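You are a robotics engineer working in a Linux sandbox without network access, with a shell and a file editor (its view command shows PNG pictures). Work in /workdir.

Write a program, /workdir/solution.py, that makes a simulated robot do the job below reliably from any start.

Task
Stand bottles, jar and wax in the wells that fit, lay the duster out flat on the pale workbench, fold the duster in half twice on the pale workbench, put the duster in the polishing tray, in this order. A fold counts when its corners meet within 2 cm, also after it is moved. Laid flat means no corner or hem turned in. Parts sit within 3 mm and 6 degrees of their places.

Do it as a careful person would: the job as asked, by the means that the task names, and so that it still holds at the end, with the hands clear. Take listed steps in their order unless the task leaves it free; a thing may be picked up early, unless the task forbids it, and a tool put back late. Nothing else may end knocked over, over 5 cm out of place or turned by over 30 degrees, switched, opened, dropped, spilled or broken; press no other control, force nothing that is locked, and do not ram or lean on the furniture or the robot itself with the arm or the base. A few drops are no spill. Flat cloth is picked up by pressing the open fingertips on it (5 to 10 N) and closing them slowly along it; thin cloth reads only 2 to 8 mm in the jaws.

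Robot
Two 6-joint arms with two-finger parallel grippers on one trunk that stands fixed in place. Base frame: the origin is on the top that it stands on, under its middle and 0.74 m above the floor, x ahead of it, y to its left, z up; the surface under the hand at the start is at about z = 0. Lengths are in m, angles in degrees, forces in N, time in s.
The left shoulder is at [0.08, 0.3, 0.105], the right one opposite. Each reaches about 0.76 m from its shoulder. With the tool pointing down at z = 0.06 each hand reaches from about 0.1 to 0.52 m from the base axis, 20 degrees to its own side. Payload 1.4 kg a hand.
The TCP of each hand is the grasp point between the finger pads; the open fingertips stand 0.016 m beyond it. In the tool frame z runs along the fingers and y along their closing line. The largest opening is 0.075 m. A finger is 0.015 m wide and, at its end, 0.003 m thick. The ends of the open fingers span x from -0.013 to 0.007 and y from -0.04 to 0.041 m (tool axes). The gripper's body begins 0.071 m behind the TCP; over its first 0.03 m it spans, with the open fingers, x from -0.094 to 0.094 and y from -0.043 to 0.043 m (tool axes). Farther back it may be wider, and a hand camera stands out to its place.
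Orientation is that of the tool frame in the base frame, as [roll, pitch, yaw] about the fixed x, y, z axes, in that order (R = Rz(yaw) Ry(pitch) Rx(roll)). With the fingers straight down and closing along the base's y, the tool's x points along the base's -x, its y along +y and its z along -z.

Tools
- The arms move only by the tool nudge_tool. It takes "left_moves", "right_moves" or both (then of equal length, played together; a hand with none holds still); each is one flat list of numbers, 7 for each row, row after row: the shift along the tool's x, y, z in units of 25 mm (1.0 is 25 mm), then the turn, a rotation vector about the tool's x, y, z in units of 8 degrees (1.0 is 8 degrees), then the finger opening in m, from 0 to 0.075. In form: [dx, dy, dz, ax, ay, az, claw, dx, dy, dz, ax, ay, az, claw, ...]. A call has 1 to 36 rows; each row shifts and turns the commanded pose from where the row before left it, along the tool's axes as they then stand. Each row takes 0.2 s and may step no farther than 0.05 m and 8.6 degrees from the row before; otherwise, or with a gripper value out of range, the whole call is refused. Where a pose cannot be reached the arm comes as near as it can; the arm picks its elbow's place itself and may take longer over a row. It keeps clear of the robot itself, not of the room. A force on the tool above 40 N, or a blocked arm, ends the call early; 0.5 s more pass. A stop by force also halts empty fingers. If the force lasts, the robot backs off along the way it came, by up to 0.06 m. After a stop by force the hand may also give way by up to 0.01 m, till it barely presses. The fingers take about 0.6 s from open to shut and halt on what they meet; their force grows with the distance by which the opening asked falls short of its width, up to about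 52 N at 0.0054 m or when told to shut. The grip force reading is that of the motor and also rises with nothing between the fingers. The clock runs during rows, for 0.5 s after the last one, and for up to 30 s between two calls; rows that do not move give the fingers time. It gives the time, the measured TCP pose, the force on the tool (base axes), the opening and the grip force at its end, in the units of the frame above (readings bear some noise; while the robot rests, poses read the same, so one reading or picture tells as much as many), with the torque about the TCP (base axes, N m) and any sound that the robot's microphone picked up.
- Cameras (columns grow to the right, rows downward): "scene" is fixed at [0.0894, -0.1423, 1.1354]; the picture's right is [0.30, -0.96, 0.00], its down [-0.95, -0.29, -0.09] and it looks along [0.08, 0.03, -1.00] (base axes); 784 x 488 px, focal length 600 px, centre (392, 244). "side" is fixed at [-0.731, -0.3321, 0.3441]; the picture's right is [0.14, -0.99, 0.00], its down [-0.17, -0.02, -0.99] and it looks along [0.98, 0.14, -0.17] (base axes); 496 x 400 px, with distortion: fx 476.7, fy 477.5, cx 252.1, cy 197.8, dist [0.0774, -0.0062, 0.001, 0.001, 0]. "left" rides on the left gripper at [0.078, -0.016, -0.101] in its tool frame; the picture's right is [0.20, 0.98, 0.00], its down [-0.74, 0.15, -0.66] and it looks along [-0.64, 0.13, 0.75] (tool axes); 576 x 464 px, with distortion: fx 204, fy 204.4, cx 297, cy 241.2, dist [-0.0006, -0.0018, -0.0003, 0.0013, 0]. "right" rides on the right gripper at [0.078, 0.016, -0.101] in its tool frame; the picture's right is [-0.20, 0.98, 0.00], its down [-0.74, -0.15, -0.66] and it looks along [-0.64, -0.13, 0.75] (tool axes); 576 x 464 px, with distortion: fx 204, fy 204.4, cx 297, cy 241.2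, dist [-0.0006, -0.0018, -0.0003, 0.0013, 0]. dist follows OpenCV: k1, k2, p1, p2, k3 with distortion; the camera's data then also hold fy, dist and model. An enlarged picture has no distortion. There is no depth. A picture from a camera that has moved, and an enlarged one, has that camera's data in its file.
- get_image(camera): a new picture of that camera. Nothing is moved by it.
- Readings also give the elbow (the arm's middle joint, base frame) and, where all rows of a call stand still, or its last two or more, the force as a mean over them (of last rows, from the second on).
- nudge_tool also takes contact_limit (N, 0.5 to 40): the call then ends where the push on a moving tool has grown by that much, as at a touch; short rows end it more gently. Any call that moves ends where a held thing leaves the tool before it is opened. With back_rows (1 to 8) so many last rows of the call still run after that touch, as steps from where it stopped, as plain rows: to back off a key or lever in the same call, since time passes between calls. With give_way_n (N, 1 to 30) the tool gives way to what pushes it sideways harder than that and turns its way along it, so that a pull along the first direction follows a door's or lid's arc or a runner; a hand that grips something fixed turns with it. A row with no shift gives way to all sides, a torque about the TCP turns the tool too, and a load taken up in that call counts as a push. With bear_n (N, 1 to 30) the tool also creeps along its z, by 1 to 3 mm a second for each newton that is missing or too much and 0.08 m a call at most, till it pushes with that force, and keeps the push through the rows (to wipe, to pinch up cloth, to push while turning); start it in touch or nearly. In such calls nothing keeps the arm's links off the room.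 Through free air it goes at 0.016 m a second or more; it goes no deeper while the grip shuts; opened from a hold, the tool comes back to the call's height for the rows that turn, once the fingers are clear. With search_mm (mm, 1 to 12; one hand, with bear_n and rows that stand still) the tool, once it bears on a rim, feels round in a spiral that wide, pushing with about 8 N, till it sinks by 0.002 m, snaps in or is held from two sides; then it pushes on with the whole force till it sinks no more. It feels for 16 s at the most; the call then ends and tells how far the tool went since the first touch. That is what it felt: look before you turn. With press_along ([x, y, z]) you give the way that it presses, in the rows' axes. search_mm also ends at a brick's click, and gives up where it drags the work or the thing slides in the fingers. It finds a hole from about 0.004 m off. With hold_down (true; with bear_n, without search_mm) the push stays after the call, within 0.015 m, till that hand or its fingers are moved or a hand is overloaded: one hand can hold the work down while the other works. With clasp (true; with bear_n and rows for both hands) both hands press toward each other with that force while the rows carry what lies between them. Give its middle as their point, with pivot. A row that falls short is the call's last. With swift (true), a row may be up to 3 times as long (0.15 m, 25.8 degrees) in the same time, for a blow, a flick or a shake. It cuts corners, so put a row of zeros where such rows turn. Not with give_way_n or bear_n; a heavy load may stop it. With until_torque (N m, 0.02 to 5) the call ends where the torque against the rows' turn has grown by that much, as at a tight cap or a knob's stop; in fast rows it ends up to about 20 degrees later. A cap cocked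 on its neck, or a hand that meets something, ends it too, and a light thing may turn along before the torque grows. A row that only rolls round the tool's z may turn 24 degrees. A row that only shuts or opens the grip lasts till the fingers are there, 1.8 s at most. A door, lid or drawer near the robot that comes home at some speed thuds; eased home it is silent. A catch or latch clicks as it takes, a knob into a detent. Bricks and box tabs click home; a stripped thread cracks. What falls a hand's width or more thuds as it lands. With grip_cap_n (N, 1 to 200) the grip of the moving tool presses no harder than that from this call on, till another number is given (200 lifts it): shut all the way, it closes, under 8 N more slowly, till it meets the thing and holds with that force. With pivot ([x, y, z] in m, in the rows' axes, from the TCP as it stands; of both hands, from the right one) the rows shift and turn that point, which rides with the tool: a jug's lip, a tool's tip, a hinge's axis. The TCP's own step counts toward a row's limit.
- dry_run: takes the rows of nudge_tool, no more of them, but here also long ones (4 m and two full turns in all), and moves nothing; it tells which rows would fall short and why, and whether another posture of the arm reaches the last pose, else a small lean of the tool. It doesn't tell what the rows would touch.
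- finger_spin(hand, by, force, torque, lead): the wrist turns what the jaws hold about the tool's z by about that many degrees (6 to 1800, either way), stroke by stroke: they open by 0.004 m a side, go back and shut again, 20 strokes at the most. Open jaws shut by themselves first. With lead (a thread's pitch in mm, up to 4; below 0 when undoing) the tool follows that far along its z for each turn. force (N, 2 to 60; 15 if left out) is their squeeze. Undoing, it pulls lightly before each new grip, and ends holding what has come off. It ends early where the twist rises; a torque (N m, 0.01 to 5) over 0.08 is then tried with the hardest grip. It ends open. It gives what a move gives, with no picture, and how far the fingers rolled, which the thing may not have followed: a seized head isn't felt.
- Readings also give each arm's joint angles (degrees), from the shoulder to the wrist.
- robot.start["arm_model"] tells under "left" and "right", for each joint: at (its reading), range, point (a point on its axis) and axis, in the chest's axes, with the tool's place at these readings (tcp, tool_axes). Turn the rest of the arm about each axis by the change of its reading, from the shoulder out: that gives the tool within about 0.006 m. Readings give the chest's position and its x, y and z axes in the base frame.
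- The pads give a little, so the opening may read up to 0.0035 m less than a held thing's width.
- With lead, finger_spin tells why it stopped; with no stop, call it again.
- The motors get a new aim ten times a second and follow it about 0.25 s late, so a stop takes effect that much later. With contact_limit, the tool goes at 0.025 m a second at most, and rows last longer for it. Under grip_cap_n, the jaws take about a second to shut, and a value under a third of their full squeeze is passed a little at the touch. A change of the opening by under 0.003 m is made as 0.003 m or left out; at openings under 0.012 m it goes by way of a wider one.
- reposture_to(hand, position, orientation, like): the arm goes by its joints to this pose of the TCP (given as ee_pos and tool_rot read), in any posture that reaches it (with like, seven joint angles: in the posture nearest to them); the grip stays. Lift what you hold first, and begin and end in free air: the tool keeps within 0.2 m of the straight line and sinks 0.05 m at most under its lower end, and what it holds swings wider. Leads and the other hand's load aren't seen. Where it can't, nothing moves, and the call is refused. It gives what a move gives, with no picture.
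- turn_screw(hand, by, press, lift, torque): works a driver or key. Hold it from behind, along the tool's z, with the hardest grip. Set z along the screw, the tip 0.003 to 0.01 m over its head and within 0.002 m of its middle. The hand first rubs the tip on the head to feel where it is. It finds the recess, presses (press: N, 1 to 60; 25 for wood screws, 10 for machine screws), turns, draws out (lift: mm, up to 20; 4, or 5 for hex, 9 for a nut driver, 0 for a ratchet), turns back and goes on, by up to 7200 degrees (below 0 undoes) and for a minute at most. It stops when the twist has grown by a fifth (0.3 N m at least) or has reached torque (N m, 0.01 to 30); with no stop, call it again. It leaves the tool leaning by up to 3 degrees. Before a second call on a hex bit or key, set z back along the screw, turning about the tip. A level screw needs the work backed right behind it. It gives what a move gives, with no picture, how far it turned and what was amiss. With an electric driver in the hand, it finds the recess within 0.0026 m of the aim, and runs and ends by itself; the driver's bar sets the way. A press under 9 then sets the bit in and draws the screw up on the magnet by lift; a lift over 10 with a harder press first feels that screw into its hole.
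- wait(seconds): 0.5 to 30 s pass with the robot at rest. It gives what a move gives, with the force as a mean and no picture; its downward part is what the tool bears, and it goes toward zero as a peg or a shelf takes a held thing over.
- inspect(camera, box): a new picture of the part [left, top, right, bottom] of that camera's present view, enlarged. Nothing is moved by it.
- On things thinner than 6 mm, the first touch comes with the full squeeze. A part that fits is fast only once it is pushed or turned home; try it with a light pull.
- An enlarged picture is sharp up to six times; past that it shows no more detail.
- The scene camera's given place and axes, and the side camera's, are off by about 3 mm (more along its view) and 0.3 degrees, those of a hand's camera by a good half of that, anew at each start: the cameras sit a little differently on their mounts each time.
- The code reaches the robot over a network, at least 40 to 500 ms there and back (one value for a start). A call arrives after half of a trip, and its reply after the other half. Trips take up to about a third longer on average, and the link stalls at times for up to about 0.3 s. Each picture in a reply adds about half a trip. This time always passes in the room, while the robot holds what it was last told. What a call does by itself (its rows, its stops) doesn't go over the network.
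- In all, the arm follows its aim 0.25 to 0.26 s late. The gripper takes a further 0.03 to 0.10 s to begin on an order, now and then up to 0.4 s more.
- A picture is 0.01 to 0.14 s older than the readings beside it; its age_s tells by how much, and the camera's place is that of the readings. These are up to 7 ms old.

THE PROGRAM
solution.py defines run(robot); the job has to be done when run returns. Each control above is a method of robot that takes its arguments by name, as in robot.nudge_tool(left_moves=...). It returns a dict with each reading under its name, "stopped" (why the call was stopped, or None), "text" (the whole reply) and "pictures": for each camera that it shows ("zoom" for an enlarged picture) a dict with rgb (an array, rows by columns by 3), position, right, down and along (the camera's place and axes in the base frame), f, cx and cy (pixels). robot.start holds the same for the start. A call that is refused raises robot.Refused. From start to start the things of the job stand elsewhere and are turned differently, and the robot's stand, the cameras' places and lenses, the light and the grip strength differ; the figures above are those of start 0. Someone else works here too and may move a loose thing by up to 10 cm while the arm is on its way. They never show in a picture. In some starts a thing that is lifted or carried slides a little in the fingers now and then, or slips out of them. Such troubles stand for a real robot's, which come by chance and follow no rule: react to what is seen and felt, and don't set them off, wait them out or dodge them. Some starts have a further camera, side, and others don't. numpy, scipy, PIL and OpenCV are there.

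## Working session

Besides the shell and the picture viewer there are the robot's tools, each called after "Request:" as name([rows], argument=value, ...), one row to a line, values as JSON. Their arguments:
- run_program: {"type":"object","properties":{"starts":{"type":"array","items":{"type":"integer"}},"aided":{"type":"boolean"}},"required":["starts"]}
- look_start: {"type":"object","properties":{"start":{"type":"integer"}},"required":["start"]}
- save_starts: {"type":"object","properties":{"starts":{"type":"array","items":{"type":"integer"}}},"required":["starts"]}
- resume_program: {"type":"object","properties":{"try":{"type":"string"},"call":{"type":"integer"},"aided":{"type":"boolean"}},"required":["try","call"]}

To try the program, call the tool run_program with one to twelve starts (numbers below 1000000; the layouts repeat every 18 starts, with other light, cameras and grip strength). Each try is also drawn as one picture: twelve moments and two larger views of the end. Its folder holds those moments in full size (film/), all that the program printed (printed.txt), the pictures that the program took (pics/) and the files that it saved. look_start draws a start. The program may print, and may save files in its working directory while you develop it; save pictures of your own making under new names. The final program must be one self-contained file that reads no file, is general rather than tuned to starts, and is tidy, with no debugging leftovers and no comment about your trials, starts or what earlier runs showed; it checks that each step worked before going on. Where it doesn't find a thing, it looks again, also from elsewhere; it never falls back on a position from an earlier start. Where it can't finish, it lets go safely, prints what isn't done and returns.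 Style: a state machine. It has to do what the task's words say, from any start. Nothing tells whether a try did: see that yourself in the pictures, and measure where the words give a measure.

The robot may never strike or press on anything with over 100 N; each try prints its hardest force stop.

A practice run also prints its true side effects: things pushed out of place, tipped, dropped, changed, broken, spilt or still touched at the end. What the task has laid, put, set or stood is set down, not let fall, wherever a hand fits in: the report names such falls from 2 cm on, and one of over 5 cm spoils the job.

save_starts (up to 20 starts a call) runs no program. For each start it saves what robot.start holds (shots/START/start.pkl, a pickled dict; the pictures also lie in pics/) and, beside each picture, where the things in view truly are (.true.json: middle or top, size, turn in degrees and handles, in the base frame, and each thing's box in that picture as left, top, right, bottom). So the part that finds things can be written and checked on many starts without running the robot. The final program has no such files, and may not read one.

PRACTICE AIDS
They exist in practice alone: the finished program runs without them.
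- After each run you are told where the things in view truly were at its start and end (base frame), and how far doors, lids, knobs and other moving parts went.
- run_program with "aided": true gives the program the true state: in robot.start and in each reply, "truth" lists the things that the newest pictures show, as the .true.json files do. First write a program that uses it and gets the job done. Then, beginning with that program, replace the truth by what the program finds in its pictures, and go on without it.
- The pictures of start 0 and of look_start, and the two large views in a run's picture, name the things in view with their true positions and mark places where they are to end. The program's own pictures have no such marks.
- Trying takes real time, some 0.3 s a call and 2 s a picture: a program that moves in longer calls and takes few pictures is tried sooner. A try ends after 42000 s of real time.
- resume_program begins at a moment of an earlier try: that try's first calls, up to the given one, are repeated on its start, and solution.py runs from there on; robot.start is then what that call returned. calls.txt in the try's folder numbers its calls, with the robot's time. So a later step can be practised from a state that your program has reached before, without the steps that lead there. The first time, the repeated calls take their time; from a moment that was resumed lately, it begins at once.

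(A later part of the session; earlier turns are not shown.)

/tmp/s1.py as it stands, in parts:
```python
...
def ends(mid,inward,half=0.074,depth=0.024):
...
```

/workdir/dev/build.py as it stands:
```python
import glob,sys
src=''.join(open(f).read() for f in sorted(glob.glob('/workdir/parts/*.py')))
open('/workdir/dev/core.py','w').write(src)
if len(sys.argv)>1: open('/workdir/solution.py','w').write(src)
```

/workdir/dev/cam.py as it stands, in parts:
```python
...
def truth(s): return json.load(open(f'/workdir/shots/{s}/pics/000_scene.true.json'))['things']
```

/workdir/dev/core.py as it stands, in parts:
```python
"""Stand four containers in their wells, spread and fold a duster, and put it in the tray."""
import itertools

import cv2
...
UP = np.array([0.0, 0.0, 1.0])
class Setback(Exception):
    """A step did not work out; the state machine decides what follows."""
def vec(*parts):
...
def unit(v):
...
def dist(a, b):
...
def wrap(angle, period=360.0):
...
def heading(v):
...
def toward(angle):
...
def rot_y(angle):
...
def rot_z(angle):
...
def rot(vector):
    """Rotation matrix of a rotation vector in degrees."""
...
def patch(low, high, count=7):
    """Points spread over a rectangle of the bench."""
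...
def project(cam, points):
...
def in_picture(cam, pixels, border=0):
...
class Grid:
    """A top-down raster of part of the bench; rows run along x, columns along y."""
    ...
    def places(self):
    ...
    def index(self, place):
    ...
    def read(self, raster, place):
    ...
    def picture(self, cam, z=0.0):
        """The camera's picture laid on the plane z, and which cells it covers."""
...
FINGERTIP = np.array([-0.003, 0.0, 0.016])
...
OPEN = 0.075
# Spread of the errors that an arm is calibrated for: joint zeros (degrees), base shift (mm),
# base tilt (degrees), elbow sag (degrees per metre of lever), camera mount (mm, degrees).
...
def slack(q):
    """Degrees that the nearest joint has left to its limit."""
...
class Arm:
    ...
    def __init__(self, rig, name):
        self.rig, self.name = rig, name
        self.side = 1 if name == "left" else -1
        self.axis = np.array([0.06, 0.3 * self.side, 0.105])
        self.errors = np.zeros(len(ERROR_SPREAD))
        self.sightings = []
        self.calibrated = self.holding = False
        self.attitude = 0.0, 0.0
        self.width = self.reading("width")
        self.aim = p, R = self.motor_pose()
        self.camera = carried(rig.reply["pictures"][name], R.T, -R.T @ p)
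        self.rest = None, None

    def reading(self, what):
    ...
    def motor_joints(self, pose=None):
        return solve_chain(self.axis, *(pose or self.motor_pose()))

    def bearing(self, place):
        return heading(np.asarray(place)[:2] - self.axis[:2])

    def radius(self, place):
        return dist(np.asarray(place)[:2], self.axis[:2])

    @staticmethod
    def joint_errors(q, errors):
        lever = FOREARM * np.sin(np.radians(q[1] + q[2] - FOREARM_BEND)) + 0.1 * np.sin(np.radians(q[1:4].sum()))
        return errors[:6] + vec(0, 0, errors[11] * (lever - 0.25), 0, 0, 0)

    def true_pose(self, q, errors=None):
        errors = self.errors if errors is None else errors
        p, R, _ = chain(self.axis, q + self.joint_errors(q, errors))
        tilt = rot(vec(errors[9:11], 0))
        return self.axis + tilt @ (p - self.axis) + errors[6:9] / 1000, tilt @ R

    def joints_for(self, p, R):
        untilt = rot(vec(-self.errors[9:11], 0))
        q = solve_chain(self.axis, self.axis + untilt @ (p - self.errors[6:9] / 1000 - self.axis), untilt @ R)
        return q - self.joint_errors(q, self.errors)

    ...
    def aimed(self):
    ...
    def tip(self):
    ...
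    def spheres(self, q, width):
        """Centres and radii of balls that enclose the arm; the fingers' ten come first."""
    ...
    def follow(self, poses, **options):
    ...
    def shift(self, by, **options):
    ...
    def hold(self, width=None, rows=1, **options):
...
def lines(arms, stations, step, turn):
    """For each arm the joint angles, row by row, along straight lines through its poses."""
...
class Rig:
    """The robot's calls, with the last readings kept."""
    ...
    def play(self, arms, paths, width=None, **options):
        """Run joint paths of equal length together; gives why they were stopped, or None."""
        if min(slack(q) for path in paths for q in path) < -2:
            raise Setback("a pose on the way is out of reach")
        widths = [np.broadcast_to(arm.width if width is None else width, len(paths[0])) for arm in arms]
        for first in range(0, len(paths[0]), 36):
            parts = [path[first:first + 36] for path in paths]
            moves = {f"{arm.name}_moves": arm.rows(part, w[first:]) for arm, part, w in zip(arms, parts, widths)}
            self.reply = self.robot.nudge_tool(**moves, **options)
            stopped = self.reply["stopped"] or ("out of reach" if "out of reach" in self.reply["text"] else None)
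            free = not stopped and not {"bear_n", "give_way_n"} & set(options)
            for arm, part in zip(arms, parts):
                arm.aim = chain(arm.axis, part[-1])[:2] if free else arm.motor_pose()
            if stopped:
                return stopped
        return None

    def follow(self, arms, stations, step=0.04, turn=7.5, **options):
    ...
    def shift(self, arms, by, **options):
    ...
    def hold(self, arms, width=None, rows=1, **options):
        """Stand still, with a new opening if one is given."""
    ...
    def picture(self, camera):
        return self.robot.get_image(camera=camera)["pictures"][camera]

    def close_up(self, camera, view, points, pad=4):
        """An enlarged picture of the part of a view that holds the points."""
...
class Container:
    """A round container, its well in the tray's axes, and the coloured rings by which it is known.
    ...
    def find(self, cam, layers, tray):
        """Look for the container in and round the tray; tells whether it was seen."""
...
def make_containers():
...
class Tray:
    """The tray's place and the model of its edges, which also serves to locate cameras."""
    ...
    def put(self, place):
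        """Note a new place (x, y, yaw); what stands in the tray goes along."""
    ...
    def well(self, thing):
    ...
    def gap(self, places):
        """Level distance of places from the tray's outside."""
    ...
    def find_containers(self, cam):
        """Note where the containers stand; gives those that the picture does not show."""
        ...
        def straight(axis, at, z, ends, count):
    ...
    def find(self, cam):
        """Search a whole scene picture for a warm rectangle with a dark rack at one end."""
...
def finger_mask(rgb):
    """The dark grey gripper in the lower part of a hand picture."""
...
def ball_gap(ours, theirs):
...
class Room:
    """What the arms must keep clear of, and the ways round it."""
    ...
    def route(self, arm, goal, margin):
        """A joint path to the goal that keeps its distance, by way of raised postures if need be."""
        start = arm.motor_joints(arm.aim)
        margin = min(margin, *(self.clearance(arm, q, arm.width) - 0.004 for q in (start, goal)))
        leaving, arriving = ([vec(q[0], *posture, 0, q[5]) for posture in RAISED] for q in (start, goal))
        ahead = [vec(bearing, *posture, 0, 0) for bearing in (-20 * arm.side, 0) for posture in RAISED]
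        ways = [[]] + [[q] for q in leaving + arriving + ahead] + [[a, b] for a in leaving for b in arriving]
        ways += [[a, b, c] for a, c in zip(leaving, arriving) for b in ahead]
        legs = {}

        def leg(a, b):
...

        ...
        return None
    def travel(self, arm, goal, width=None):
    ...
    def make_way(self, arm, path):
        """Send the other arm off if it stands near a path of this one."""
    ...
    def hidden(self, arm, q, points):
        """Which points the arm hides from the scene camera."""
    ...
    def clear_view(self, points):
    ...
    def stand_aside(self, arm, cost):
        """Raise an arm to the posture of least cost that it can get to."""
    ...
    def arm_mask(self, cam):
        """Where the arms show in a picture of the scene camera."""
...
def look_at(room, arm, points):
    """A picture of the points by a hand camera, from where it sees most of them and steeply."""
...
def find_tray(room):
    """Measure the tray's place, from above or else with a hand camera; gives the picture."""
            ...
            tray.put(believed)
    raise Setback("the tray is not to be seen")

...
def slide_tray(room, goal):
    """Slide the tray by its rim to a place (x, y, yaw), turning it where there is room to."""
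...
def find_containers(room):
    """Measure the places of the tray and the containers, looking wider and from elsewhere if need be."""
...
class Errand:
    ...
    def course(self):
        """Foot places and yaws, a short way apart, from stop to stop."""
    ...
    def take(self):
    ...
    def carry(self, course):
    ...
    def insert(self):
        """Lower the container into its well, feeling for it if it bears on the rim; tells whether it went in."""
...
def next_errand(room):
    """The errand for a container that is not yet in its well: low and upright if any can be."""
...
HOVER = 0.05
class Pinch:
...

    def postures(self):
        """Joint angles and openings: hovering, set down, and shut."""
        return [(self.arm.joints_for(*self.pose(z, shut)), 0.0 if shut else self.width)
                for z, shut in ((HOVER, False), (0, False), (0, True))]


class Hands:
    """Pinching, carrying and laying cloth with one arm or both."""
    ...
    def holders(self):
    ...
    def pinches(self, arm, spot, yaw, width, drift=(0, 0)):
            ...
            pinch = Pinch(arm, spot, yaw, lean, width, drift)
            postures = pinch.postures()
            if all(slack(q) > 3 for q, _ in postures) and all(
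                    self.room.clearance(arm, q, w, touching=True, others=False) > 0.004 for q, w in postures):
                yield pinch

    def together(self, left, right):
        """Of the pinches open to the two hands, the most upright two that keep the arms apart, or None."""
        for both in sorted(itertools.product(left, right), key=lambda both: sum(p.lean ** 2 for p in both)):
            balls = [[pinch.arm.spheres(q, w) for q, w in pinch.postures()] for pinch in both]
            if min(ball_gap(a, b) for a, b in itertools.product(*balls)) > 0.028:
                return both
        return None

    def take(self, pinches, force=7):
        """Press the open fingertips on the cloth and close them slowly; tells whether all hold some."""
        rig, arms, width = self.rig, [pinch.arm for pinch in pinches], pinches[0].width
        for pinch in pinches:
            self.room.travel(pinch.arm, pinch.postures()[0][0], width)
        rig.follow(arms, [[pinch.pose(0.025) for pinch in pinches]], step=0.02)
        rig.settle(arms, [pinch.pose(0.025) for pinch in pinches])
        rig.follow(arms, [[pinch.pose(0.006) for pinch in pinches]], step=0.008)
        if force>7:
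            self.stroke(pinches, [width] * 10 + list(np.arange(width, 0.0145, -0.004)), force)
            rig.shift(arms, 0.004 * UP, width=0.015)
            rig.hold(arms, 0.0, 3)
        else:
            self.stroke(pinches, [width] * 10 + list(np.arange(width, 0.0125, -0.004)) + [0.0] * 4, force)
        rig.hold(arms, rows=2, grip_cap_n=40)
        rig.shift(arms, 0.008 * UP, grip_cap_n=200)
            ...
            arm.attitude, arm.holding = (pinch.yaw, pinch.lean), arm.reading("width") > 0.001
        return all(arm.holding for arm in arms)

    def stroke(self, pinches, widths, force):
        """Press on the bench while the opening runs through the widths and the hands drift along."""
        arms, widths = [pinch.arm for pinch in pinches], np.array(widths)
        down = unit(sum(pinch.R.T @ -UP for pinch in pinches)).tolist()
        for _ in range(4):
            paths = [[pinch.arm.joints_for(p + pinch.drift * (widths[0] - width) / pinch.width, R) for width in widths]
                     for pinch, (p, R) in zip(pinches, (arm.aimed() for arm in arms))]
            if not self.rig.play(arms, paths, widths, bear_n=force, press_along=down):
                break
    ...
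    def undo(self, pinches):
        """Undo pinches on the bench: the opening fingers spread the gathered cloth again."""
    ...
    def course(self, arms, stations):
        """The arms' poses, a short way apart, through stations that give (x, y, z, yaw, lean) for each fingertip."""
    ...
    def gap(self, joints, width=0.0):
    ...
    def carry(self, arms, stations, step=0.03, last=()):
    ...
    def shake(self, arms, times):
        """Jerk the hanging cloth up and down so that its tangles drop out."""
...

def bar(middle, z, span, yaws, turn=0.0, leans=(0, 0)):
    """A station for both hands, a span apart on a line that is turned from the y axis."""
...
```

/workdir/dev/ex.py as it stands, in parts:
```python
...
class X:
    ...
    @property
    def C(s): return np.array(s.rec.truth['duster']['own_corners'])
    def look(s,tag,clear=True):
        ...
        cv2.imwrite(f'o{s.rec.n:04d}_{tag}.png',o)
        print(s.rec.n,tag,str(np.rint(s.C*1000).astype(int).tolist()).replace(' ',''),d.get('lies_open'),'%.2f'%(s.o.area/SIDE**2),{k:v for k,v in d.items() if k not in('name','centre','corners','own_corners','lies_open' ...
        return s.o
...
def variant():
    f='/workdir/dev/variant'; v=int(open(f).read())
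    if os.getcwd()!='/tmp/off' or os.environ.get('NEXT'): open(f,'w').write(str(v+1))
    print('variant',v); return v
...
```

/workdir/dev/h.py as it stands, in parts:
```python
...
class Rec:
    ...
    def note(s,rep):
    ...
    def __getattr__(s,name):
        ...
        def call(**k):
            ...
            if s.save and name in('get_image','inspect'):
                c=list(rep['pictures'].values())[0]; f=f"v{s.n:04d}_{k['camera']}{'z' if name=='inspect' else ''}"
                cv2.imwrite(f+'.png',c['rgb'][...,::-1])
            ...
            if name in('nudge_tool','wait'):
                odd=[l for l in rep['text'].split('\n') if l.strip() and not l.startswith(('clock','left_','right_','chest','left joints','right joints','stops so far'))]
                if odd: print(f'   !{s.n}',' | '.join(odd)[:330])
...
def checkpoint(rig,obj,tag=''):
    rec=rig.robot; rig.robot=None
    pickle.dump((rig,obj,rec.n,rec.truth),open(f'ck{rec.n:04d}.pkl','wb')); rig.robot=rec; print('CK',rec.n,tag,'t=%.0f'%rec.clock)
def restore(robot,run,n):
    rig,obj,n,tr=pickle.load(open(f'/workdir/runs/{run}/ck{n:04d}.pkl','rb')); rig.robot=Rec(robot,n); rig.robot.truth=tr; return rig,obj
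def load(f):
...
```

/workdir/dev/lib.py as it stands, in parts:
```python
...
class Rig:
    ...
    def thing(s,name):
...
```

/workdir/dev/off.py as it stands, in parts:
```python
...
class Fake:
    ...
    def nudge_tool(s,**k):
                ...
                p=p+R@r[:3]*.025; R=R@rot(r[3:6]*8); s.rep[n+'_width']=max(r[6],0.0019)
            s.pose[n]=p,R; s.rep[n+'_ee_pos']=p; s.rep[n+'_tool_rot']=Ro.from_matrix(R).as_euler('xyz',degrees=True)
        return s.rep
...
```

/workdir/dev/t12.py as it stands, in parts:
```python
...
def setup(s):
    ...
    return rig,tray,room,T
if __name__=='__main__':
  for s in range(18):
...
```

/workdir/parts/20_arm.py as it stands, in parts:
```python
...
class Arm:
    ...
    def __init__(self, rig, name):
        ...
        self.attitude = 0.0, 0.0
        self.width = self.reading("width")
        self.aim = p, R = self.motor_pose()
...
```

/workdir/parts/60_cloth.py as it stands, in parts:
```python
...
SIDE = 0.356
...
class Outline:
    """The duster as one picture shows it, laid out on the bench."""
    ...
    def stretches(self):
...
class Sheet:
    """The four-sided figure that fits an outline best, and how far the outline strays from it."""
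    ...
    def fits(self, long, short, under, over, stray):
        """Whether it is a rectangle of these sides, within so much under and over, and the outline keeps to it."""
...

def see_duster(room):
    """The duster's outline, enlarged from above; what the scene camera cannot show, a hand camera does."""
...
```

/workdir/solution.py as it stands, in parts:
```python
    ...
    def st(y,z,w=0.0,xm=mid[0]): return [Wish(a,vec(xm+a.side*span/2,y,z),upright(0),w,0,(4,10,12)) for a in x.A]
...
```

```bash
cd /workdir; python3 - <<'E'
p='parts/60_cloth.py'; s=open(p).read()
s=s[:s.index('def see_duster(room):')]+'''def outline_in(room, cam, low, high, cell=0.0015, level=0.003):
    """The outline of the duster within a rectangle of the bench, or None."""
    grid = Grid(low, high, cell)
    searched = (room.tray.gap(grid.places()) > 0.008) & (grid.places()[..., 0] < room.front + 0.04)
    blocked = room.arm_mask(cam) if cam["position"][2] > 0.9 else finger_mask(cam["rgb"])
    try:
        return Outline(cam, grid, searched, blocked, level)
    except Setback:
        return None


def search_duster(room):
    """The duster's rough outline, sought over all the bench: from above, past the arms, then with the hand cameras."""
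    rig, bench = room.rig, ((-0.1, -0.9), (0.75, 0.9), 0.004, 0.015)

    def views():
        yield rig.picture("scene")
        room.clear_view(np.vstack([patch((0.1, y - 0.15), (0.45, y + 0.15)) for y in (-0.55, 0.55)]))
        yield rig.picture("scene")
        for y, arm in itertools.product((0.55, 0.1), rig.arms):
            yield look_at(room, arm, patch((0.1, arm.side * y - 0.15), (0.45, arm.side * y + 0.15)))

    for cam in views():
        outline = outline_in(room, cam, *bench)
        if outline:
            return outline
    raise Setback("the duster is not to be seen")


def see_duster(room, low, high, level=0.003):
    """The duster's outline, from an enlarged picture of where it should lie, or else of where it is found."""
    rig, low, high = room.rig, vec(low), vec(high)
    for _ in range(3):
        room.clear_view(patch(low, high))
        cam = rig.close_up("scene", rig.scene, patch(low - 0.03, high + 0.03))
        room.survey(cam)
        outline = outline_in(room, cam, low - 0.03, high + 0.03, level=level)
        rim = (outline or search_duster(room)).rim
        if outline and outline.in_view.all():
            return outline
        covered = outline and (rim.min(0) > low).all() and (rim.max(0) < high).all()
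        low, high = rim.min(0) - 0.04, rim.max(0) + 0.04
        if covered:
            break
    arm = rig.arms[0 if rim[:, 1].mean() > 0 else 1]
    other = outline_in(room, look_at(room, arm, patch(low, high)), low - 0.03, high + 0.03, level=level)
    if other and (other.in_view.all() or not outline):
        return other
    if not outline:
        raise Setback("the duster is not to be seen")
    return outline
'''
open(p,'w').write(s)

p='parts/70_hands.py'; s=open(p).read()
s=s.replace('''        if force>7:
            self.stroke(pinches, [width] * 10 + list(np.arange(width, 0.0145, -0.004)), force)
            rig.shift(arms, 0.004 * UP, width=0.015)
            rig.hold(arms, 0.0, 3)
        else:
            self.stroke(pinches, [width] * 10 + list(np.arange(width, 0.0125, -0.004)) + [0.0] * 4, force)
''','''        self.stroke(pinches, [width] * 10 + list(np.arange(width, 0.0125, -0.004)) + [0.0] * 4, force)
''')
s=s.replace('''        for pinch in pinches:
            self.room.travel(pinch.arm, pinch.postures()[0][0], width)
''','''        for pinch in pinches:
            self.room.make_way(pinch.arm, [pinch.postures()[1][0]])
        for pinch in pinches:
            self.room.travel(pinch.arm, pinch.postures()[0][0], width)
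''')
s=s[:s.index('def bar(')]
open(p,'w').write(s)
E
cat > parts/80_spread.py <<'E'
# --------------------------------------------------------- spreading the duster

PINCH, TAUT, NEAR_HEM = 0.05, 0.37, 0.145


def bar(middle, z, span, yaws, turn=0.0, leans=(0, 0)):
    """A station for both hands, a span apart on a line that is turned from the y axis."""
    return [vec(middle + side * span / 2 * toward(90 + turn), z, yaw + turn, lean)
            for side, yaw, lean in zip((1, -1), yaws, leans)]


class Pair:
    """Two pinches and the way on which they lift the cloth until it hangs across the robot's front."""

    def __init__(self, pinches, turn, centre_y):
        self.pinches, self.turn, self.centre_y = pinches, turn, centre_y
        self.yaws = [pinch.yaw - turn for pinch in pinches]
        line = pinches[0].end - pinches[1].end
        self.span = np.linalg.norm(line) - 0.004
        middle, goal, slant = pinches[1].end + line / 2, vec(0.37, centre_y), wrap(heading(line) - 90)
        self.lift = [bar(middle + (goal - middle) * t, 0.06 + 0.2 * t, self.span, [y + (turn - slant) * (1 - t) for y in self.yaws],
                         slant * (1 - t), [pinch.lean * (1 - t) for pinch in pinches]) for t in np.linspace(0, 1, 5)]

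    def at(self, x, z):
        return bar(vec(x, self.centre_y), z, self.span, self.yaws)


class Spreader:
    """Gets the duster flat by lifting it again and again by two tips of its outline and laying it out."""

    def __init__(self, hands):
        self.hands, self.room, self.rig = hands, hands.room, hands.rig
        self.random = np.random.default_rng(0)
        self.centre_y = 0.03 * self.room.open_side
        self.near = self.rig.arms[self.room.open_side < 0]
        self.laid_outward = False

    def tip_pinches(self, arm, outline, tip, turn):
        """The pinches that an arm can make at a tip, each with its cost."""
        options = []
        for yaw, cost in ((-90, 0), (-45, 0.5), (0, 0.7), (45, 1.2)):
            yaw = turn + arm.side * yaw
            spot, closing = outline.spot(tip, yaw, PINCH), toward(yaw + 90)
            if spot is not None:
                drift = PINCH / 2 * np.clip(2 * closing @ toward(tip.inward), -1, 1) * closing
                options += [(cost + abs(pinch.lean) / 30 + dist(spot, tip.place) / 0.02, pinch)
                            for pinch in self.hands.pinches(arm, spot, yaw, PINCH, drift)]
        return options

    def plan_pair(self, outline, stretch):
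        """The best way for the two hands to take a stretch by its ends, or None."""
        hands, options = self.hands, []
        for tips in (stretch.ends, stretch.ends[::-1]):
            turn = wrap(heading(tips[0].place - tips[1].place) - 90)
            if abs(turn) < 110:
                choices = [self.tip_pinches(arm, outline, tip, turn) for arm, tip in zip(self.rig.arms, tips)]
                options += [(a + b + abs(turn) / 45, turn, left, right) for (a, left), (b, right) in itertools.product(*choices)]
        options = (option for option in sorted(options, key=lambda option: option[0]) if hands.apart(option[2:]))
        for _, turn, *pinches in itertools.islice(options, 4):
            pair = Pair(pinches, turn, self.centre_y)
            try:
                hands.course(self.rig.arms, [[vec(p.end, 0.01, p.yaw, p.lean) for p in pinches], *pair.lift, pair.at(0.24, 0.03)])
                return pair
            except Setback:
                continue
        return None

    def step(self, outline):
        """Lift and lay the duster once, in the way that promises most."""
        def merit(stretch):
            return stretch.merit - 2 * self.laid_outward * stretch.outward[0] + self.random.normal(0, 0.2)

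        for stretch in sorted(outline.stretches(), key=merit, reverse=True)[:6]:
            pair = self.plan_pair(outline, stretch)
            if pair:
                self.laid_outward = False
                flipped = stretch.outward @ toward(pair.turn) > 0
                self.hands.take(pair.pinches)
                self.hang(pair)
                if flipped and outline.share > 0.7 and pair.span > 0.28:
                    return self.lay_outward(pair)
                return self.lay_inward(pair, not flipped and pair.span > 0.26)
        self.laid_outward = False
        return self.toss(outline)

    def hang(self, pair):
        """Lift the cloth, draw it taut between the hands, and shake it out."""
        hands, arms = self.hands, self.rig.arms
        hands.carry(arms, [*pair.lift, pair.at(0.43, 0.42)])
        reached = pair.span
        while reached > pair.span - 0.015 and pair.span < TAUT:
            pair.span += 0.025
            hands.carry(arms, [pair.at(0.43, 0.42)])
            reached = dist(arms[0].tip(), arms[1].tip())
        pair.span = reached + 0.004
        hands.carry(arms, [pair.at(0.43, 0.42)])
        hands.shake(arms, 3)

    def lay_outward(self, pair):
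        """Lay the cloth away from the robot, which leaves its free hem flat and near."""
        end = min(self.room.front - 0.04, 0.56)
        stations = (0.29, 0.36), (0.28, 0.325), (0.42, 0.25), (end, 0.1), (end, 0.02)
        self.hands.carry(self.rig.arms, [pair.at(*station) for station in stations])
        self.hands.let_go(self.rig.arms)
        self.laid_outward = True

    def lay_inward(self, pair, gently):
        """Draw the cloth toward the robot, over the bench's edge if there is one, which opens what is folded under."""
        hands, arms, front = self.hands, self.rig.arms, self.room.front
        end = NEAR_HEM + PINCH + 0.008
        stations = [(front + 0.06, 0.35), (front + 0.07, 0.2), (front - 0.05, 0.1), (front - 0.15, 0.06)]
        if front > 0.64:
            stations = [(0.63, 0.36), (0.63, 0.325), (0.42, 0.21)]
        hands.carry(arms, [pair.at(*station) for station in (*stations, (end + 0.07, 0.045))])
        landing = gently and hands.together(*(
            hands.pinches(arm, at[:2] - drift, at[3], PINCH, drift) for arm, at, pinch in zip(arms, pair.at(end, 0), pair.pinches)
            for drift in [(rot_z(-pair.turn) @ pinch.drift)[:2]]))
        if landing:
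            self.land(landing)
        else:
            hands.carry(arms, [pair.at(end, 0.015)])
            hands.let_go(arms)

    def land(self, pinches):
        """Set held corners down so that they point the right way, unroll them, and draw the hem straight."""
        rig, arms = self.rig, self.rig.arms

        def pose(pinch, back, z, tilt):
            poses = ((vec(pinch.end + [back, 0], z) - R @ FINGERTIP, R) for R in (rot_y(t) @ pinch.R for t in range(tilt, -1, -4)))
            return next((pose for pose in poses if slack(pinch.arm.joints_for(*pose)) > 2), pinch.pose(z, shut=True))

        stations = (0.022, 0.035, 28), (0.012, 0.01, 28), (0, 0.007, 0)
        self.hands.run(arms, lines(arms, [[pose(pinch, *station) for pinch in pinches] for station in stations], 0.01, 5))
        self.hands.undo(pinches)
        rig.follow(arms, [[(p + [-0.015, arm.side * 0.008, 0], R) for arm in arms for p, R in [arm.aimed()]]], step=0.005,
                   bear_n=5, press_along=downward(pinches))
        rig.shift(arms, 0.04 * UP, step=0.015)

    def toss(self, outline):
        """Lift the duster with one hand, shake it out, and lay it down between the arms."""
        hands, arm, side = self.hands, self.near, self.near.side
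        room_for_fingers = np.minimum(outline.depth[outline.mask], 0.03) + np.minimum(self.room.grid.read(self.room.clutter_gap, outline.cells), 0.1) / 3
        merits = room_for_fingers + self.random.uniform(0, 0.006, len(outline.cells))
        pinches = (pinch for spot in outline.cells[np.argsort(-merits)[:4000:40]] for turn in (0, 45, -45, 90, -90)
                   for pinch in hands.pinches(arm, spot, arm.bearing(spot) + turn, 0.06))
        pinch = next(pinches, None)
        if pinch is None:
            raise Setback("no place on the duster is within reach")
        hands.take([pinch])
        roll, start = pinch.yaw - arm.bearing(pinch.spot), pinch.spot
        raised = arm.axis[:2] + max(arm.radius(start), 0.3) * toward(arm.bearing(start))

        def station(place, z):
            return [vec(place, z, arm.bearing(place) + roll, 0)]

        swing = [arm.axis[:2] + 0.42 * toward(angle) for angle in np.linspace(arm.bearing(start), -50 * side, 5)]
        hands.carry([arm], [[vec(start, 0.12, pinch.yaw, pinch.lean)], station(raised, 0.33), *(station(place, 0.55) for place in swing)])
        hands.shake([arm], 3)
        hands.carry([arm], [station(vec(0.33, y * side), z) for y, z in ((-0.09, 0.5), (-0.05, 0.3), (0.27, 0.03))])
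        hands.let_go([arm])


E
python3 - <<'E'
p='/workdir/parts/70_hands.py'; s=open(p).read()
s=s.replace('''    def together(self, left, right):
        """Of the pinches open to the two hands, the most upright two that keep the arms apart, or None."""
        for both in sorted(itertools.product(left, right), key=lambda both: sum(p.lean ** 2 for p in both)):
            balls = [[pinch.arm.spheres(q, w) for q, w in pinch.postures()] for pinch in both]
            if min(ball_gap(a, b) for a, b in itertools.product(*balls)) > 0.028:
                return both
        return None
''','''    @staticmethod
    def apart(both):
        return all(ball_gap(a, b) > 0.028 for a, b in itertools.product(*(pinch.balls for pinch in both)))

    def together(self, left, right):
        """Of the pinches open to the two hands, the most upright two that keep the arms apart, or None."""
        return next(filter(self.apart, sorted(itertools.product(left, right), key=lambda both: sum(p.lean ** 2 for p in both))), None)
''')
s=s.replace('''    def postures(self):
        """Joint angles and openings: hovering, set down, and shut."""
        return [(self.arm.joints_for(*self.pose(z, shut)), 0.0 if shut else self.width)
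                for z, shut in ((HOVER, False), (0, False), (0, True))]
''','''    @functools.cached_property
    def postures(self):
        """Joint angles and openings: hovering, set down, and shut."""
        return [(self.arm.joints_for(*self.pose(z, shut)), 0.0 if shut else self.width)
                for z, shut in ((HOVER, False), (0, False), (0, True))]

    @functools.cached_property
    def balls(self):
        return [self.arm.spheres(q, width) for q, width in self.postures]


def downward(pinches):
    """The way down in the axes of the hands that make these pinches."""
    return unit(sum(pinch.R.T @ -UP for pinch in pinches)).tolist()
''')
s=s.replace("postures = pinch.postures()\n            if all(slack(q) > 3 for q, _ in postures)","if all(slack(q) > 3 for q, _ in pinch.postures)").replace("for q, w in postures):","for q, w in pinch.postures):").replace("postures()","postures")
s=s.replace('''        down = unit(sum(pinch.R.T @ -UP for pinch in pinches)).tolist()
''','').replace("press_along=down)","press_along=downward(pinches))")
s=s.replace('''close them slowly; tells whether all hold some."""''','''close them slowly."""''')
s=s.replace('''        return all(arm.holding for arm in arms)

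    def stroke''','''        if not all(arm.holding for arm in arms):
            self.undo(pinches)
            rig.shift(arms, 0.04 * UP, step=0.02)
            raise Setback("a pinch took no cloth")

    def stroke''')
open(p,'w').write(s)
p='/workdir/parts/10_base.py'; s=open(p).read()
s=s.replace("import itertools\n","import functools\nimport itertools\n")
open(p,'w').write(s)
E
cat > parts/90_job.py <<'E'
# ------------------------------------------------------------ the state machine

class Job:
    """The states of the job; each does one step, checks what it finds, and names the state that follows."""

    def __init__(self, robot):
        self.rig, self.tray = Rig(robot), Tray(make_containers())
        self.room = Room(self.rig, self.tray)
        self.hands = Hands(self.room)
        self.spreader = self.home = None

    def look(self):
        ys = sorted(y * self.room.open_side for y in (-0.17, 0.3))
        return see_duster(self.room, (0.1, ys[0]), (min(self.room.front, 0.56), ys[1]))

    def survey(self):
        rig, room, tray = self.rig, self.room, self.tray
        scene = rig.picture("scene")
        room.survey(scene)
        if tray.find(scene) < 0.3:
            room.clear_view(patch((0.1, -0.25), (0.55, 0.25)))
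            raise Setback("the tray is not to be seen")
        tray.find_containers(scene)
        find_containers(room)
        return "calibrate"

    def calibrate(self):
        for arm in self.rig.arms:
            if not arm.calibrated:
                find_tray(self.room)
                calibrate(self.room, arm)
        return "stand_containers"

    def stand_containers(self):
        find_containers(self.room)
        if all(map(self.tray.seated, self.tray.containers)):
            return "park_tray"
        next_errand(self.room).run()
        return "stand_containers"

    def park_tray(self):
        room, tray = self.room, self.tray
        if self.home is None:
            self.home = vec(tray.middle, tray.yaw)
            room.open_side = 1 if search_duster(room).middle[1] > 0 else -1
            self.spreader = Spreader(self.hands)
        find_tray(room)
        slide_tray(room, vec(0.28, -0.295 * room.open_side, tray.yaw + wrap(90 - tray.yaw, 180)))
        return "fetch_duster"

    def fetch_duster(self):
        rim = search_duster(self.room).rim
        self.spreader.toss(see_duster(self.room, rim.min(0) - 0.02, rim.max(0) + 0.02, level=0.015))
        return "spread_duster"

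    def spread_duster(self):
        outline = self.look()
        if outline.middle[1] * self.room.open_side > 0.33:
            return "fetch_duster"
        if outline.share > 0.92 and Sheet(outline).fits(SIDE, SIDE, 0.014, 0.02, 0.011):
            return "done"
        self.spreader.step(outline)
        return "spread_duster"

    def let_go(self):
        """Bring what the hands hold down to the bench, open them, and raise them."""
        held = self.hands.holders()
        try:
            if held and max(arm.tip()[2] for arm in held) > 0.05:
                self.hands.carry(held, [[vec(0.3, self.spreader.centre_y + arm.side * 0.14, 0.03, *arm.attitude) for arm in held]])
        except Setback:
            pass
        low = [arm for arm in self.rig.arms if arm.holding or arm.tip()[2] < 0.04]
        if low:
            self.hands.let_go(low)


# For each state: how often it may be entered, and what is not done if the job ends there.
STATES = {"survey": (3, "nothing is done"),
          "calibrate": (4, "nothing is done"),
          "stand_containers": (16, "the containers are not all in their wells, and the duster is not begun"),
          "park_tray": (4, "the duster is not begun"),
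          "fetch_duster": (10, "the duster is not laid flat, folded or put away"),
          "spread_duster": (14, "the duster is not laid flat, folded or put away")}


def run(robot):
    job, state, entered = Job(robot), "survey", dict.fromkeys(STATES, 0)
    while state != "done":
        entered[state] += 1
        if entered[state] > STATES[state][0]:
            print("Not finished:", STATES[state][1])
            return
        try:
            state = getattr(job, state)()
        except (Setback, robot.Refused) as trouble:
            print(f"{state}: {trouble}")
            job.let_go()
E
python3 dev/build.py; python3 -c "
import sys; sys.path.insert(0,'dev'); import core"; python3 -m pyflakes dev/core.py 2>&1 | head
```

```text
python3.13: No module named pyflakes
```

```bash
cd /workdir; cat > dev/w.py <<'E'
"""dev wrapper round the real program: logs, overlays, checkpoints"""
from h import *
import core
from core import *
import traceback
class G: rec=None; job=None; t0=time.time(); stop=None
def log(*a):
    with open('log.txt','a') as f: print(G.rec.n if G.rec else '',*a,file=f)
def mm(a): return str(np.rint(1000*np.asarray(a,float)).astype(int).tolist()).replace(' ','')
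def corners():
    d=G.rec.truth.get('duster',{}); return np.array(d.get('own_corners',np.zeros((4,3))))
def gaps():
    C=corners(); return [int(1000*dist(C[i],C[j])) for i,j in itertools.combinations(range(4),2)]
class QuietRec(Rec):
    def __getattr__(s,name):
        if name.startswith('__'): raise AttributeError(name)
        def call(**k):
            rep=getattr(s.r,name)(**k); s.n+=1; s.note(rep); s.last=rep
            if s.save and name in('get_image','inspect'):
                c=list(rep['pictures'].values())[0]; f=f"v{s.n:04d}_{k['camera']}{'z' if name=='inspect' else ''}"
                cv2.imwrite(f+'.png',c['rgb'][...,::-1])
                json.dump({**{a:(b.tolist() if hasattr(b,'tolist') else b) for a,b in c.items() if a!='rgb'},'truth':rep.get('truth'),'r':s.readings},open(f+'.json','w'))
            if name in('nudge_tool','wait'):
                odd=[l for l in rep['text'].split('\n') if l.strip() and not l.startswith(('clock','left_','right_','chest','left joints','right joints','stops so far'))]
                if odd: log('   !',' | '.join(odd)[:260])
                s.readings={a:b for a,b in rep.items() if a.startswith(('left','right'))}
            return rep
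        return call
def wrap_fn(owner,name,after=None,before=None):
    f=getattr(owner,name)
    def g(*a,**k):
        if before: before(*a,**k)
        r=f(*a,**k)
        if after: after(r,*a,**k)
        return r
    g.__name__=name; setattr(owner,name,g)
def overlay(o,*a,**k):
    d=G.rec.truth.get('duster',{}); g=o.grid; im=o.rgb[::-1,::-1,::-1].copy()
    def uv(q): i=g.index(q); return (int(g.shape[1]-1-i[1]),int(g.shape[0]-1-i[0]))
    for k,q in enumerate(d.get('own_corners',[])): cv2.circle(im,uv(q),3,(255,0,0),1); cv2.putText(im,str(k),uv(q),0,0.5,(255,0,0),1)
    for t in o.tips(): cv2.line(im,uv(t.place),uv(t.place+0.02*toward(t.inward)),(0,0,255),1)
    try: s=Sheet(o); fit=f'{mm(s.lengths)} stray {1000*s.stray:.0f} whole {int(s.whole)}'
    except Exception as e: fit=repr(e)
    G.last=(f'o{G.rec.n:04d}.png',im,uv); cv2.imwrite(G.last[0],im)
    log('see',mm(corners()),d.get('lies_open'),'top',d.get('top_z'),'share %.2f'%o.share,fit,gaps())
def note_take(H,P,*a,**k):
    C=corners(); log('take',[(p.arm.name[0],mm(p.spot),int(p.yaw),p.lean,'c%d:%d'%(np.linalg.norm(C[:,:2]-p.spot,axis=1).argmin(),1000*np.linalg.norm(C[:,:2]-p.spot,axis=1).min())) for p in P])
    if hasattr(G,'last'):
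        f,im,uv=G.last
        for p in P:
            a,b=(uv(p.spot+k*p.width/2*toward(p.yaw+90)) for k in(1,-1)); cv2.line(im,a,b,(0,150,0) if p.arm.side>0 else (150,0,150),2)
        cv2.imwrite(f,im)
def install():
    wrap_fn(core,'see_duster',overlay)
    wrap_fn(Hands,'take',lambda r,H,P,*a,**k:log('  widths',[p.arm.reading('width') for p in P]),note_take)
    wrap_fn(Spreader,'lay_outward',before=lambda s,p:log('  outward span %.3f turn %d'%(p.span,p.turn)))
    wrap_fn(Spreader,'lay_inward',before=lambda s,p,*g:log('  inward',*g,'span %.3f turn %d'%(p.span,p.turn)))
    wrap_fn(Errand,'run',before=lambda e:log('errand',e.thing.name,e.arm.name,e.lean,np.round(e.yaws),len(e.stops)))
    wrap_fn(Errand,'insert',lambda r,e:log('  insert',r,mm(e.arm.pose()[0]-e.pose(e.room.tray.well(e.thing),0)[0]),e.arm.reading('width')))
    wrap_fn(Container,'fit_top',lambda r,t,cam,l,top:log('  top',mm(r[0]-top[:2]),'%.2f'%r[1]) if cam['position'][2]<0.5 else 0)
    wrap_fn(core,'find_containers',lambda r,room:log('wells',[mm((t.foot-room.tray.well(t))[:2]) for t in room.tray.containers],mm(room.tray.middle),'%.0f'%room.tray.yaw))
    wrap_fn(core,'slide_tray',lambda r,room,g:log('slid',mm(room.tray.middle),'%.0f'%room.tray.yaw,'front %.3f'%room.front))
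    for name in STATES:
        def make(name,f=getattr(Job,name)):
            def g(job):
                G.job=job; rec=job.rig.robot; job.rig.robot=None
                pickle.dump((job,name,rec.n,rec.truth),open(f'ck{rec.n:04d}.pkl','wb')); job.rig.robot=rec
                log('==',name,'t=%.0f wall %.0f cpu %.0f'%(rec.clock,time.time()-G.t0,time.process_time()))
                if name==G.stop: return 'done'
                try: return f(job)
                except Exception as e:
                    log('  XX',repr(e),'<',' < '.join(fr.name for fr in traceback.extract_tb(e.__traceback__)[::-1] if fr.name!='g')); raise
            g.__name__=name; return g
        setattr(Job,name,make(name))
def fresh(robot,stop=None):
    G.rec=QuietRec(robot); G.stop=stop; install(); core.run(G.rec); log('end')
def load_job(robot,run,n):
    job,name,n,tr=pickle.load(open(f'/workdir/runs/{run}/ck{n:04d}.pkl','rb')); G.rec=job.rig.robot=QuietRec(robot,n); G.rec.truth=tr; G.job=job
    return job,name
E
cat > dev/smoke.py <<'E'
from w import *
from t12 import setup
from scipy.spatial.transform import Rotation as Ro
class Fake:
    Refused=RuntimeError
    def __init__(s,st):
        s.start=st; s.rep=dict(st); s.pic=st['pictures']['scene']; s.thick=0.0019; s.rows=0
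        s.pose={n:(np.array(st[n+'_ee_pos']),Ro.from_euler('xyz',st[n+'_tool_rot'],degrees=True).as_matrix()) for n in('left','right')}
    def nudge_tool(s,**k):
        s.rep=dict(s.rep,stopped=None,text='',truth=None)
        for n in('left','right'):
            p,R=s.pose[n]
            for r in np.reshape(k.get(n+'_moves',[]),(-1,7)):
                lim=3 if k.get('swift') else 1; s.rows+=1
                assert np.linalg.norm(r[:3])*.025<=.05*lim and np.linalg.norm(r[3:6])*8<=8.6*lim and 0<=r[6]<=.075,r
                p=p+R@r[:3]*.025; R=R@rot(r[3:6]*8); s.rep[n+'_width']=max(r[6],s.thick)
            s.pose[n]=p,R; s.rep[n+'_ee_pos']=p; s.rep[n+'_tool_rot']=Ro.from_matrix(R).as_euler('xyz',degrees=True)
        return s.rep
    def wait(s,**k): return s.rep
    def get_image(s,camera,**k): return {'pictures':{camera:s.start['pictures'][camera] if camera!='scene' else s.pic},'truth':s.pic.get('truth')}
    def inspect(s,**k): return {'pictures':{'zoom':s.pic},'truth':s.pic.get('truth')}
def make(s,parked=True):
    os.makedirs('/tmp/off',exist_ok=True); os.chdir('/tmp/off')
    rig,tray,room,T=setup(s); fake=Fake(rig.robot.start); G.rec=QuietRec(fake,save=False); job=Job(G.rec); job.tray.put(vec(tray.middle,tray.yaw))
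    job.tray.find_containers(rig.scene); job.room.survey(rig.scene); job.room.open_side=room.open_side
    for a in job.rig.arms: a.calibrated=True
    P=job.room.grid.places(); job.room.bare|=(abs(P[...,1])<0.55)&(P[...,0]<job.room.front); job.room.survey(rig.scene)
    if parked:
        for t in job.tray.containers: t.foot=job.tray.well(t)
        job.tray.put(vec(0.28,-0.295*room.open_side,tray.yaw+wrap(90-tray.yaw,180))); job.spreader=Spreader(job.hands)
    return job,fake
if __name__=='__main__':
    install()
    if 'e' in sys.argv[1]:
        job,fake=make(9,False); Container.fit_top=lambda t,c,l,top:(top[:2],1)
        for k in range(4):
            e=next_errand(job.room); fake.thick=2*e.thing.radius; e.run(); e.thing.foot=job.tray.well(e.thing)
    if 'f' in sys.argv[1]:
      for s in range(36):
        job,fake=make(s); t0=time.time(); room=job.room
        try:
            o=search_duster(room); o=outline_in(room,fake.pic,o.rim.min(0)-.05,o.rim.max(0)+.05,level=0.015); job.spreader.toss(o)
            pts=patch((0.1,min(-0.17*room.open_side,0.3*room.open_side)),(0.55,max(-0.17*room.open_side,0.3*room.open_side))); room.clear_view(pts)
            cover=in_picture(fake.pic,project(fake.pic,patch((0.11,-0.17),(0.5,0.22),15))).mean()
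            print(s,'ok %.1fs'%(time.time()-t0),[room.hidden(a,a.motor_joints(),pts).mean().round(2) for a in job.rig.arms],cover)
        except Setback as e: print(s,e)
    if 's' in sys.argv[1]:
        for f in [f for r in('029','037','038','039','040','041') for f in sorted(glob.glob(f'/workdir/runs/{r}_start9/v*scenez.png'))][::2]:
            job,fake=make(9); fake.pic=load(f); t0=time.time(); G.rec.note(fake.pic)
            for a in job.rig.arms: job.room.stand_aside(a,lambda q:-abs(q[0]))
            try: o=outline_in(job.room,fake.pic,(0.05,-0.2),(0.56,0.4)); job.spreader.step(o); print(f[14:],'%.2f'%o.share,'%.1fs'%(time.time()-t0))
            except Setback as e: print(f[14:],e)
E
rm -f /tmp/off/log.txt; python3 dev/smoke.py ef
```

```text
0 ok 0.4s [np.float64(0.0), np.float64(0.0)] 1.0
1 ok 0.5s [np.float64(0.0), np.float64(0.0)] 1.0
2 ok 0.4s [np.float64(0.02), np.float64(0.0)] 1.0
3 ok 0.4s [np.float64(0.0), np.float64(0.0)] 1.0
4 ok 0.5s [np.float64(0.0), np.float64(0.0)] 1.0
5 ok 0.5s [np.float64(0.0), np.float64(0.0)] 1.0/workdir/dev/core.py:376: UserWarning: Gimbal lock detected. Setting third angle to zero since it is not possible to uniquely determine all angles.
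  self.reply = self.robot.nudge_tool(**moves, **options)
Traceback (most recent call last):
  File "/workdir/dev/smoke.py", line 43, in <module>
    pts=patch((0.1,min(-0.17*room.open_side,0.3*room.open_side)),(0.55,max(-0.17*room.open_side,0.3*room.open_side))); room.clear_view(pts)
                                                                                                                       ~~~~~~~~~~~~~~~^^^^^
  File "/workdir/dev/core.py", line 836, in clear_view
    self.stand_aside(arm, lambda q: self.hidden(arm, q, points).mean())
    ~~~~~~~~~~~~~~~~^^^^^^^^^^^^^^^^^^^^^^^^^^^^^^^^^^^^^^^^^^^^^^^^^^^
  File "/workdir/dev/core.py", line 845, in stand_aside
    if abs(q - now).max() < 1 or (path and not arm.play(path)):
                                               ~~~~~~~~^^^^^^
  File "/workdir/dev/core.py", line 330, in play
    return self.rig.play([self], [path], width, **options)
           ~~~~~~~~~~~~~^^^^^^^^^^^^^^^^^^^^^^^^^^^^^^^^^^
  File "/workdir/dev/core.py", line 376, in play
    self.reply = self.robot.nudge_tool(**moves, **options)
                 ~~~~~~~~~~~~~~~~~~~~~^^^^^^^^^^^^^^^^^^^^
  File "/workdir/dev/w.py", line 18, in call
    rep=getattr(s.r,name)(**k); s.n+=1; s.note(rep); s.last=rep
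  File "/workdir/dev/smoke.py", line 15, in nudge_tool
    assert np.linalg.norm(r[:3])*.025<=.05*lim and np.linalg.norm(r[3:6])*8<=8.6*lim and 0<=r[6]<=.075,r
           ^^^^^^^^^^^^^^^^^^^^^^^^^^^^^^^^^^^^^^^^^^^^^^^^^^^^^^^^^^^^^^^^^^^^^^^^^^^^^^^^^^^^^^^^^^^
AssertionError: [-0.988 -0.004 -0.861 -0.003 -0.931 -0.009  0.075]
```

```bash
cd /workdir; sed -i 's|self.width = self.reading("width")|self.width = min(self.reading("width"), OPEN)|' parts/20_arm.py; python3 dev/build.py; python3 -W ignore dev/smoke.py f | sed 's/np.float64//g' | tr '\n' ';'; rm /tmp/off/log.txt;  python3 -W ignore dev/smoke.py s | tr '\n' ';'; cat /tmp/off/log.txt | grep -E "take|ward" | cut -c1-150 | head -70
```

```text
0 ok 0.5s [(0.0), (0.0)] 1.0;1 ok 0.5s [(0.0), (0.0)] 1.0;2 ok 0.4s [(0.02), (0.0)] 1.0;3 ok 0.4s [(0.0), (0.0)] 1.0;4 ok 0.5s [(0.0), (0.0)] 1.0;5 ok 0.5s [(0.0), (0.0)] 1.0;6 ok 0.5s [(0.0), (0.0)] 1.0;7 ok 0.4s [(0.0), (0.0)] 1.0;8 ok 0.4s [(0.0), (0.0)] 1.0;9 ok 0.4s [(0.0), (0.0)] 1.0;10 ok 0.4s [(0.0), (0.0)] 1.0;11 ok 0.5s [(0.02), (0.0)] 1.0;12 ok 0.4s [(0.0), (0.0)] 1.0;13 ok 0.6s [(0.0), (0.0)] 1.0;14 ok 0.4s [(0.0), (0.0)] 1.0;15 ok 0.4s [(0.0), (0.0)] 1.0;16 ok 0.4s [(0.02), (0.0)] 1.0;17 ok 0.4s [(0.0), (0.0)] 1.0;18 ok 0.4s [(0.0), (0.0)] 1.0;19 ok 0.4s [(0.0), (0.0)] 1.0;20 ok 0.4s [(0.0), (0.0)] 1.0;21 ok 0.4s [(0.02), (0.0)] 1.0;22 ok 0.4s [(0.0), (0.0)] 0.9866666666666667;23 ok 0.5s [(0.02), (0.0)] 1.0;24 ok 0.5s [(0.0), (0.0)] 1.0;25 ok 0.4s [(0.0), (0.0)] 1.0;26 ok 0.4s [(0.0), (0.0)] 1.0;27 ok 0.4s [(0.0), (0.0)] 1.0;28 ok 0.4s [(0.0), (0.0)] 1.0;29 ok 0.5s [(0.02), (0.0)] 1.0;30 ok 0.4s [(0.0), (0.02)] 1.0;31 ok 0.5s [(0.02), (0.0)] 1.0;32 ok 0.4s [(0.06), (0.0)] 1.0;33 ok 0.4s [(0.0), (0.0)] 1.0;34 ok 0.4s [(0.0), (0.0)] 1.0;35 ok 0.4s [(0.0), (0.0)]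 1.0;037_start9/v0123_scenez.png 0.18 1.0s;037_start9/v0157_scenez.png 0.25 1.2s;037_start9/v0178_scenez.png 0.35 1.1s;038_start9/v0212_scenez.png 0.33 1.0s;038_start9/v0272_scenez.png 0.49 0.8s;039_start9/v0303_scenez.png a pose on the way is out of reach;039_start9/v0363_scenez.png a pose on the way is out of reach;040_start9/v0364_scenez.png a pose on the way is out of reach;040_start9/v0418_scenez.png a pose on the way is out of reach;040_start9/v0438_scenez.png a pose on the way is out of reach;040_start9/v0478_scenez.png a pose on the way is out of reach;040_start9/v0533_scenez.png a pose on the way is out of reach;040_start9/v0587_scenez.png 0.61 0.6s;040_start9/v0619_scenez.png a pose on the way is out of reach;040_start9/v0649_scenez.png a pose on the way is out of reach;2 take [('l', '[336,14]', -143, 25, 'c1:37'), ('r', '[227,-68]', -8, 40, 'c3:65')]
24   inward False span 0.395 turn -53
2 take [('l', '[263,-14]', -57, 0, 'c1:31')]
2 take [('l', '[348,-52]', -121, 5, 'c0:41'), ('r', '[166,-91]', 13, 20, 'c3:14')]
23   inward False span 0.395 turn -76
2 take [('l', '[173,132]', -6, 0, 'c2:71'), ('r', '[164,-70]', 38, 25, 'c3:41')]
20   inward True span 0.375 turn -6
2 take [('l', '[382,139]', -100, 0, 'c1:30'), ('r', '[346,-74]', 79, 20, 'c0:34')]
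20   inward False span 0.391 turn -10
2 take [('l', '[407,211]', -86, 0, 'c2:31'), ('r', '[424,-101]', 93, 0, 'c3:35')]
15   outward span 0.387 turn 3
2 take [('l', '[384,167]', -92, 0, 'c1:18'), ('r', '[374,-126]', 87, 0, 'c0:36')]
16   outward span 0.394 turn -2
2 take [('l', '[384,167]', -92, 0, 'c1:18'), ('r', '[374,-126]', 87, 0, 'c0:36')]
16   outward span 0.394 turn -2
2 take [('l', '[407,200]', -92, 0, 'c2:35'), ('r', '[394,-116]', 87, 0, 'c3:33')]
15   outward span 0.392 turn -2
2 take [('l', '[410,200]', -92, 0, 'c2:35'), ('r', '[394,-114]', 87, 0, 'c3:34')]
15   outward span 0.390 turn -2
2 take [('l', '[418,199]', -93, 0, 'c2:36'), ('r', '[398,-109]', 86, 0, 'c3:38')]
15   outward span 0.383 turn -3
2 take [('l', '[188,193]', -4, 10, 'c1:12'), ('r', '[420,192]', 85, 40, 'c2:40')]
19   outward span 0.386 turn 85
2 take [('l', '[380,166]', -89, 0, 'c1:37'), ('r', '[383,-138]', 90, 0, 'c0:34')]
15   inward False span 0.380 turn 0
2 take [('l', '[392,176]', -88, 0, 'c1:32'), ('r', '[396,-137]', 91, 0, 'c0:34')]
15   outward span 0.389 turn 1
2 take [('l', '[406,194]', -91, 0, 'c2:32'), ('r', '[396,-125]', 88, 0, 'c3:35')]
15   outward span 0.395 turn -1
```

```bash
cd /workdir; cat > /tmp/a.py <<'E'
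import sys; sys.path.insert(0,'/workdir/dev')
from smoke import *
job,fake=make(9); H=job.hands
for span in(0.3,0.33,0.39):
  for yaws in((-90,90),(-45,45),(0,0)):
    out=[]
    for x,z in((0.43,.42),(0.31,0.36),(0.29,0.36),(0.28,0.325),(0.3,0.325),(0.42,0.25),(0.51,0.1),(0.51,0.02)):
        st=bar(vec(x,0.03),z,span,yaws)
        try:
            P=H.poses(job.rig.arms,[vec(at[:3],wrap(at[3]-a.bearing(at)),at[4]) for a,at in zip(job.rig.arms,st)])
            out.append([int(np.degrees(np.arccos(-R[2,2]))) for p,R in P])
        except Setback: out.append('x')
    print(span,yaws,out)
E
python3 /tmp/a.py
```

```text
0.3 (-90, 90) [[56, 58], [48, 48], [50, 48], [44, 42], [42, 42], [25, 27], [10, 11], [0, 4]]
0.3 (-45, 45) [[59, 62], [50, 48], [50, 50], [46, 44], [44, 42], [29, 29], [11, 15], [4, 6]]
0.3 (0, 0) [[59, 62], [50, 48], [50, 48], [44, 42], [44, 42], [29, 29], [14, 15], [4, 7]]
0.33 (-90, 90) [[56, 56], [48, 48], [50, 48], [44, 42], [44, 42], [25, 27], [10, 11], [0, 1]]
0.33 (-45, 45) [[59, 59], [50, 50], [52, 50], [46, 44], [44, 44], [29, 29], [11, 14], [4, 6]]
0.33 (0, 0) [[59, 59], [50, 48], [52, 50], [46, 44], [44, 42], [29, 29], [14, 15], [4, 6]]
0.39 (-90, 90) [[54, 56], [48, 48], [50, 50], [46, 44], [44, 42], [25, 27], [7, 10], [0, 1]]
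0.39 (-45, 45) [[58, 59], [50, 50], [52, 50], [46, 44], [44, 44], [27, 29], [11, 14], [1, 4]]
0.39 (0, 0) [[59, 59], [50, 50], [52, 50], [46, 44], [46, 44], [29, 29], [11, 14], [4, 4]]
```

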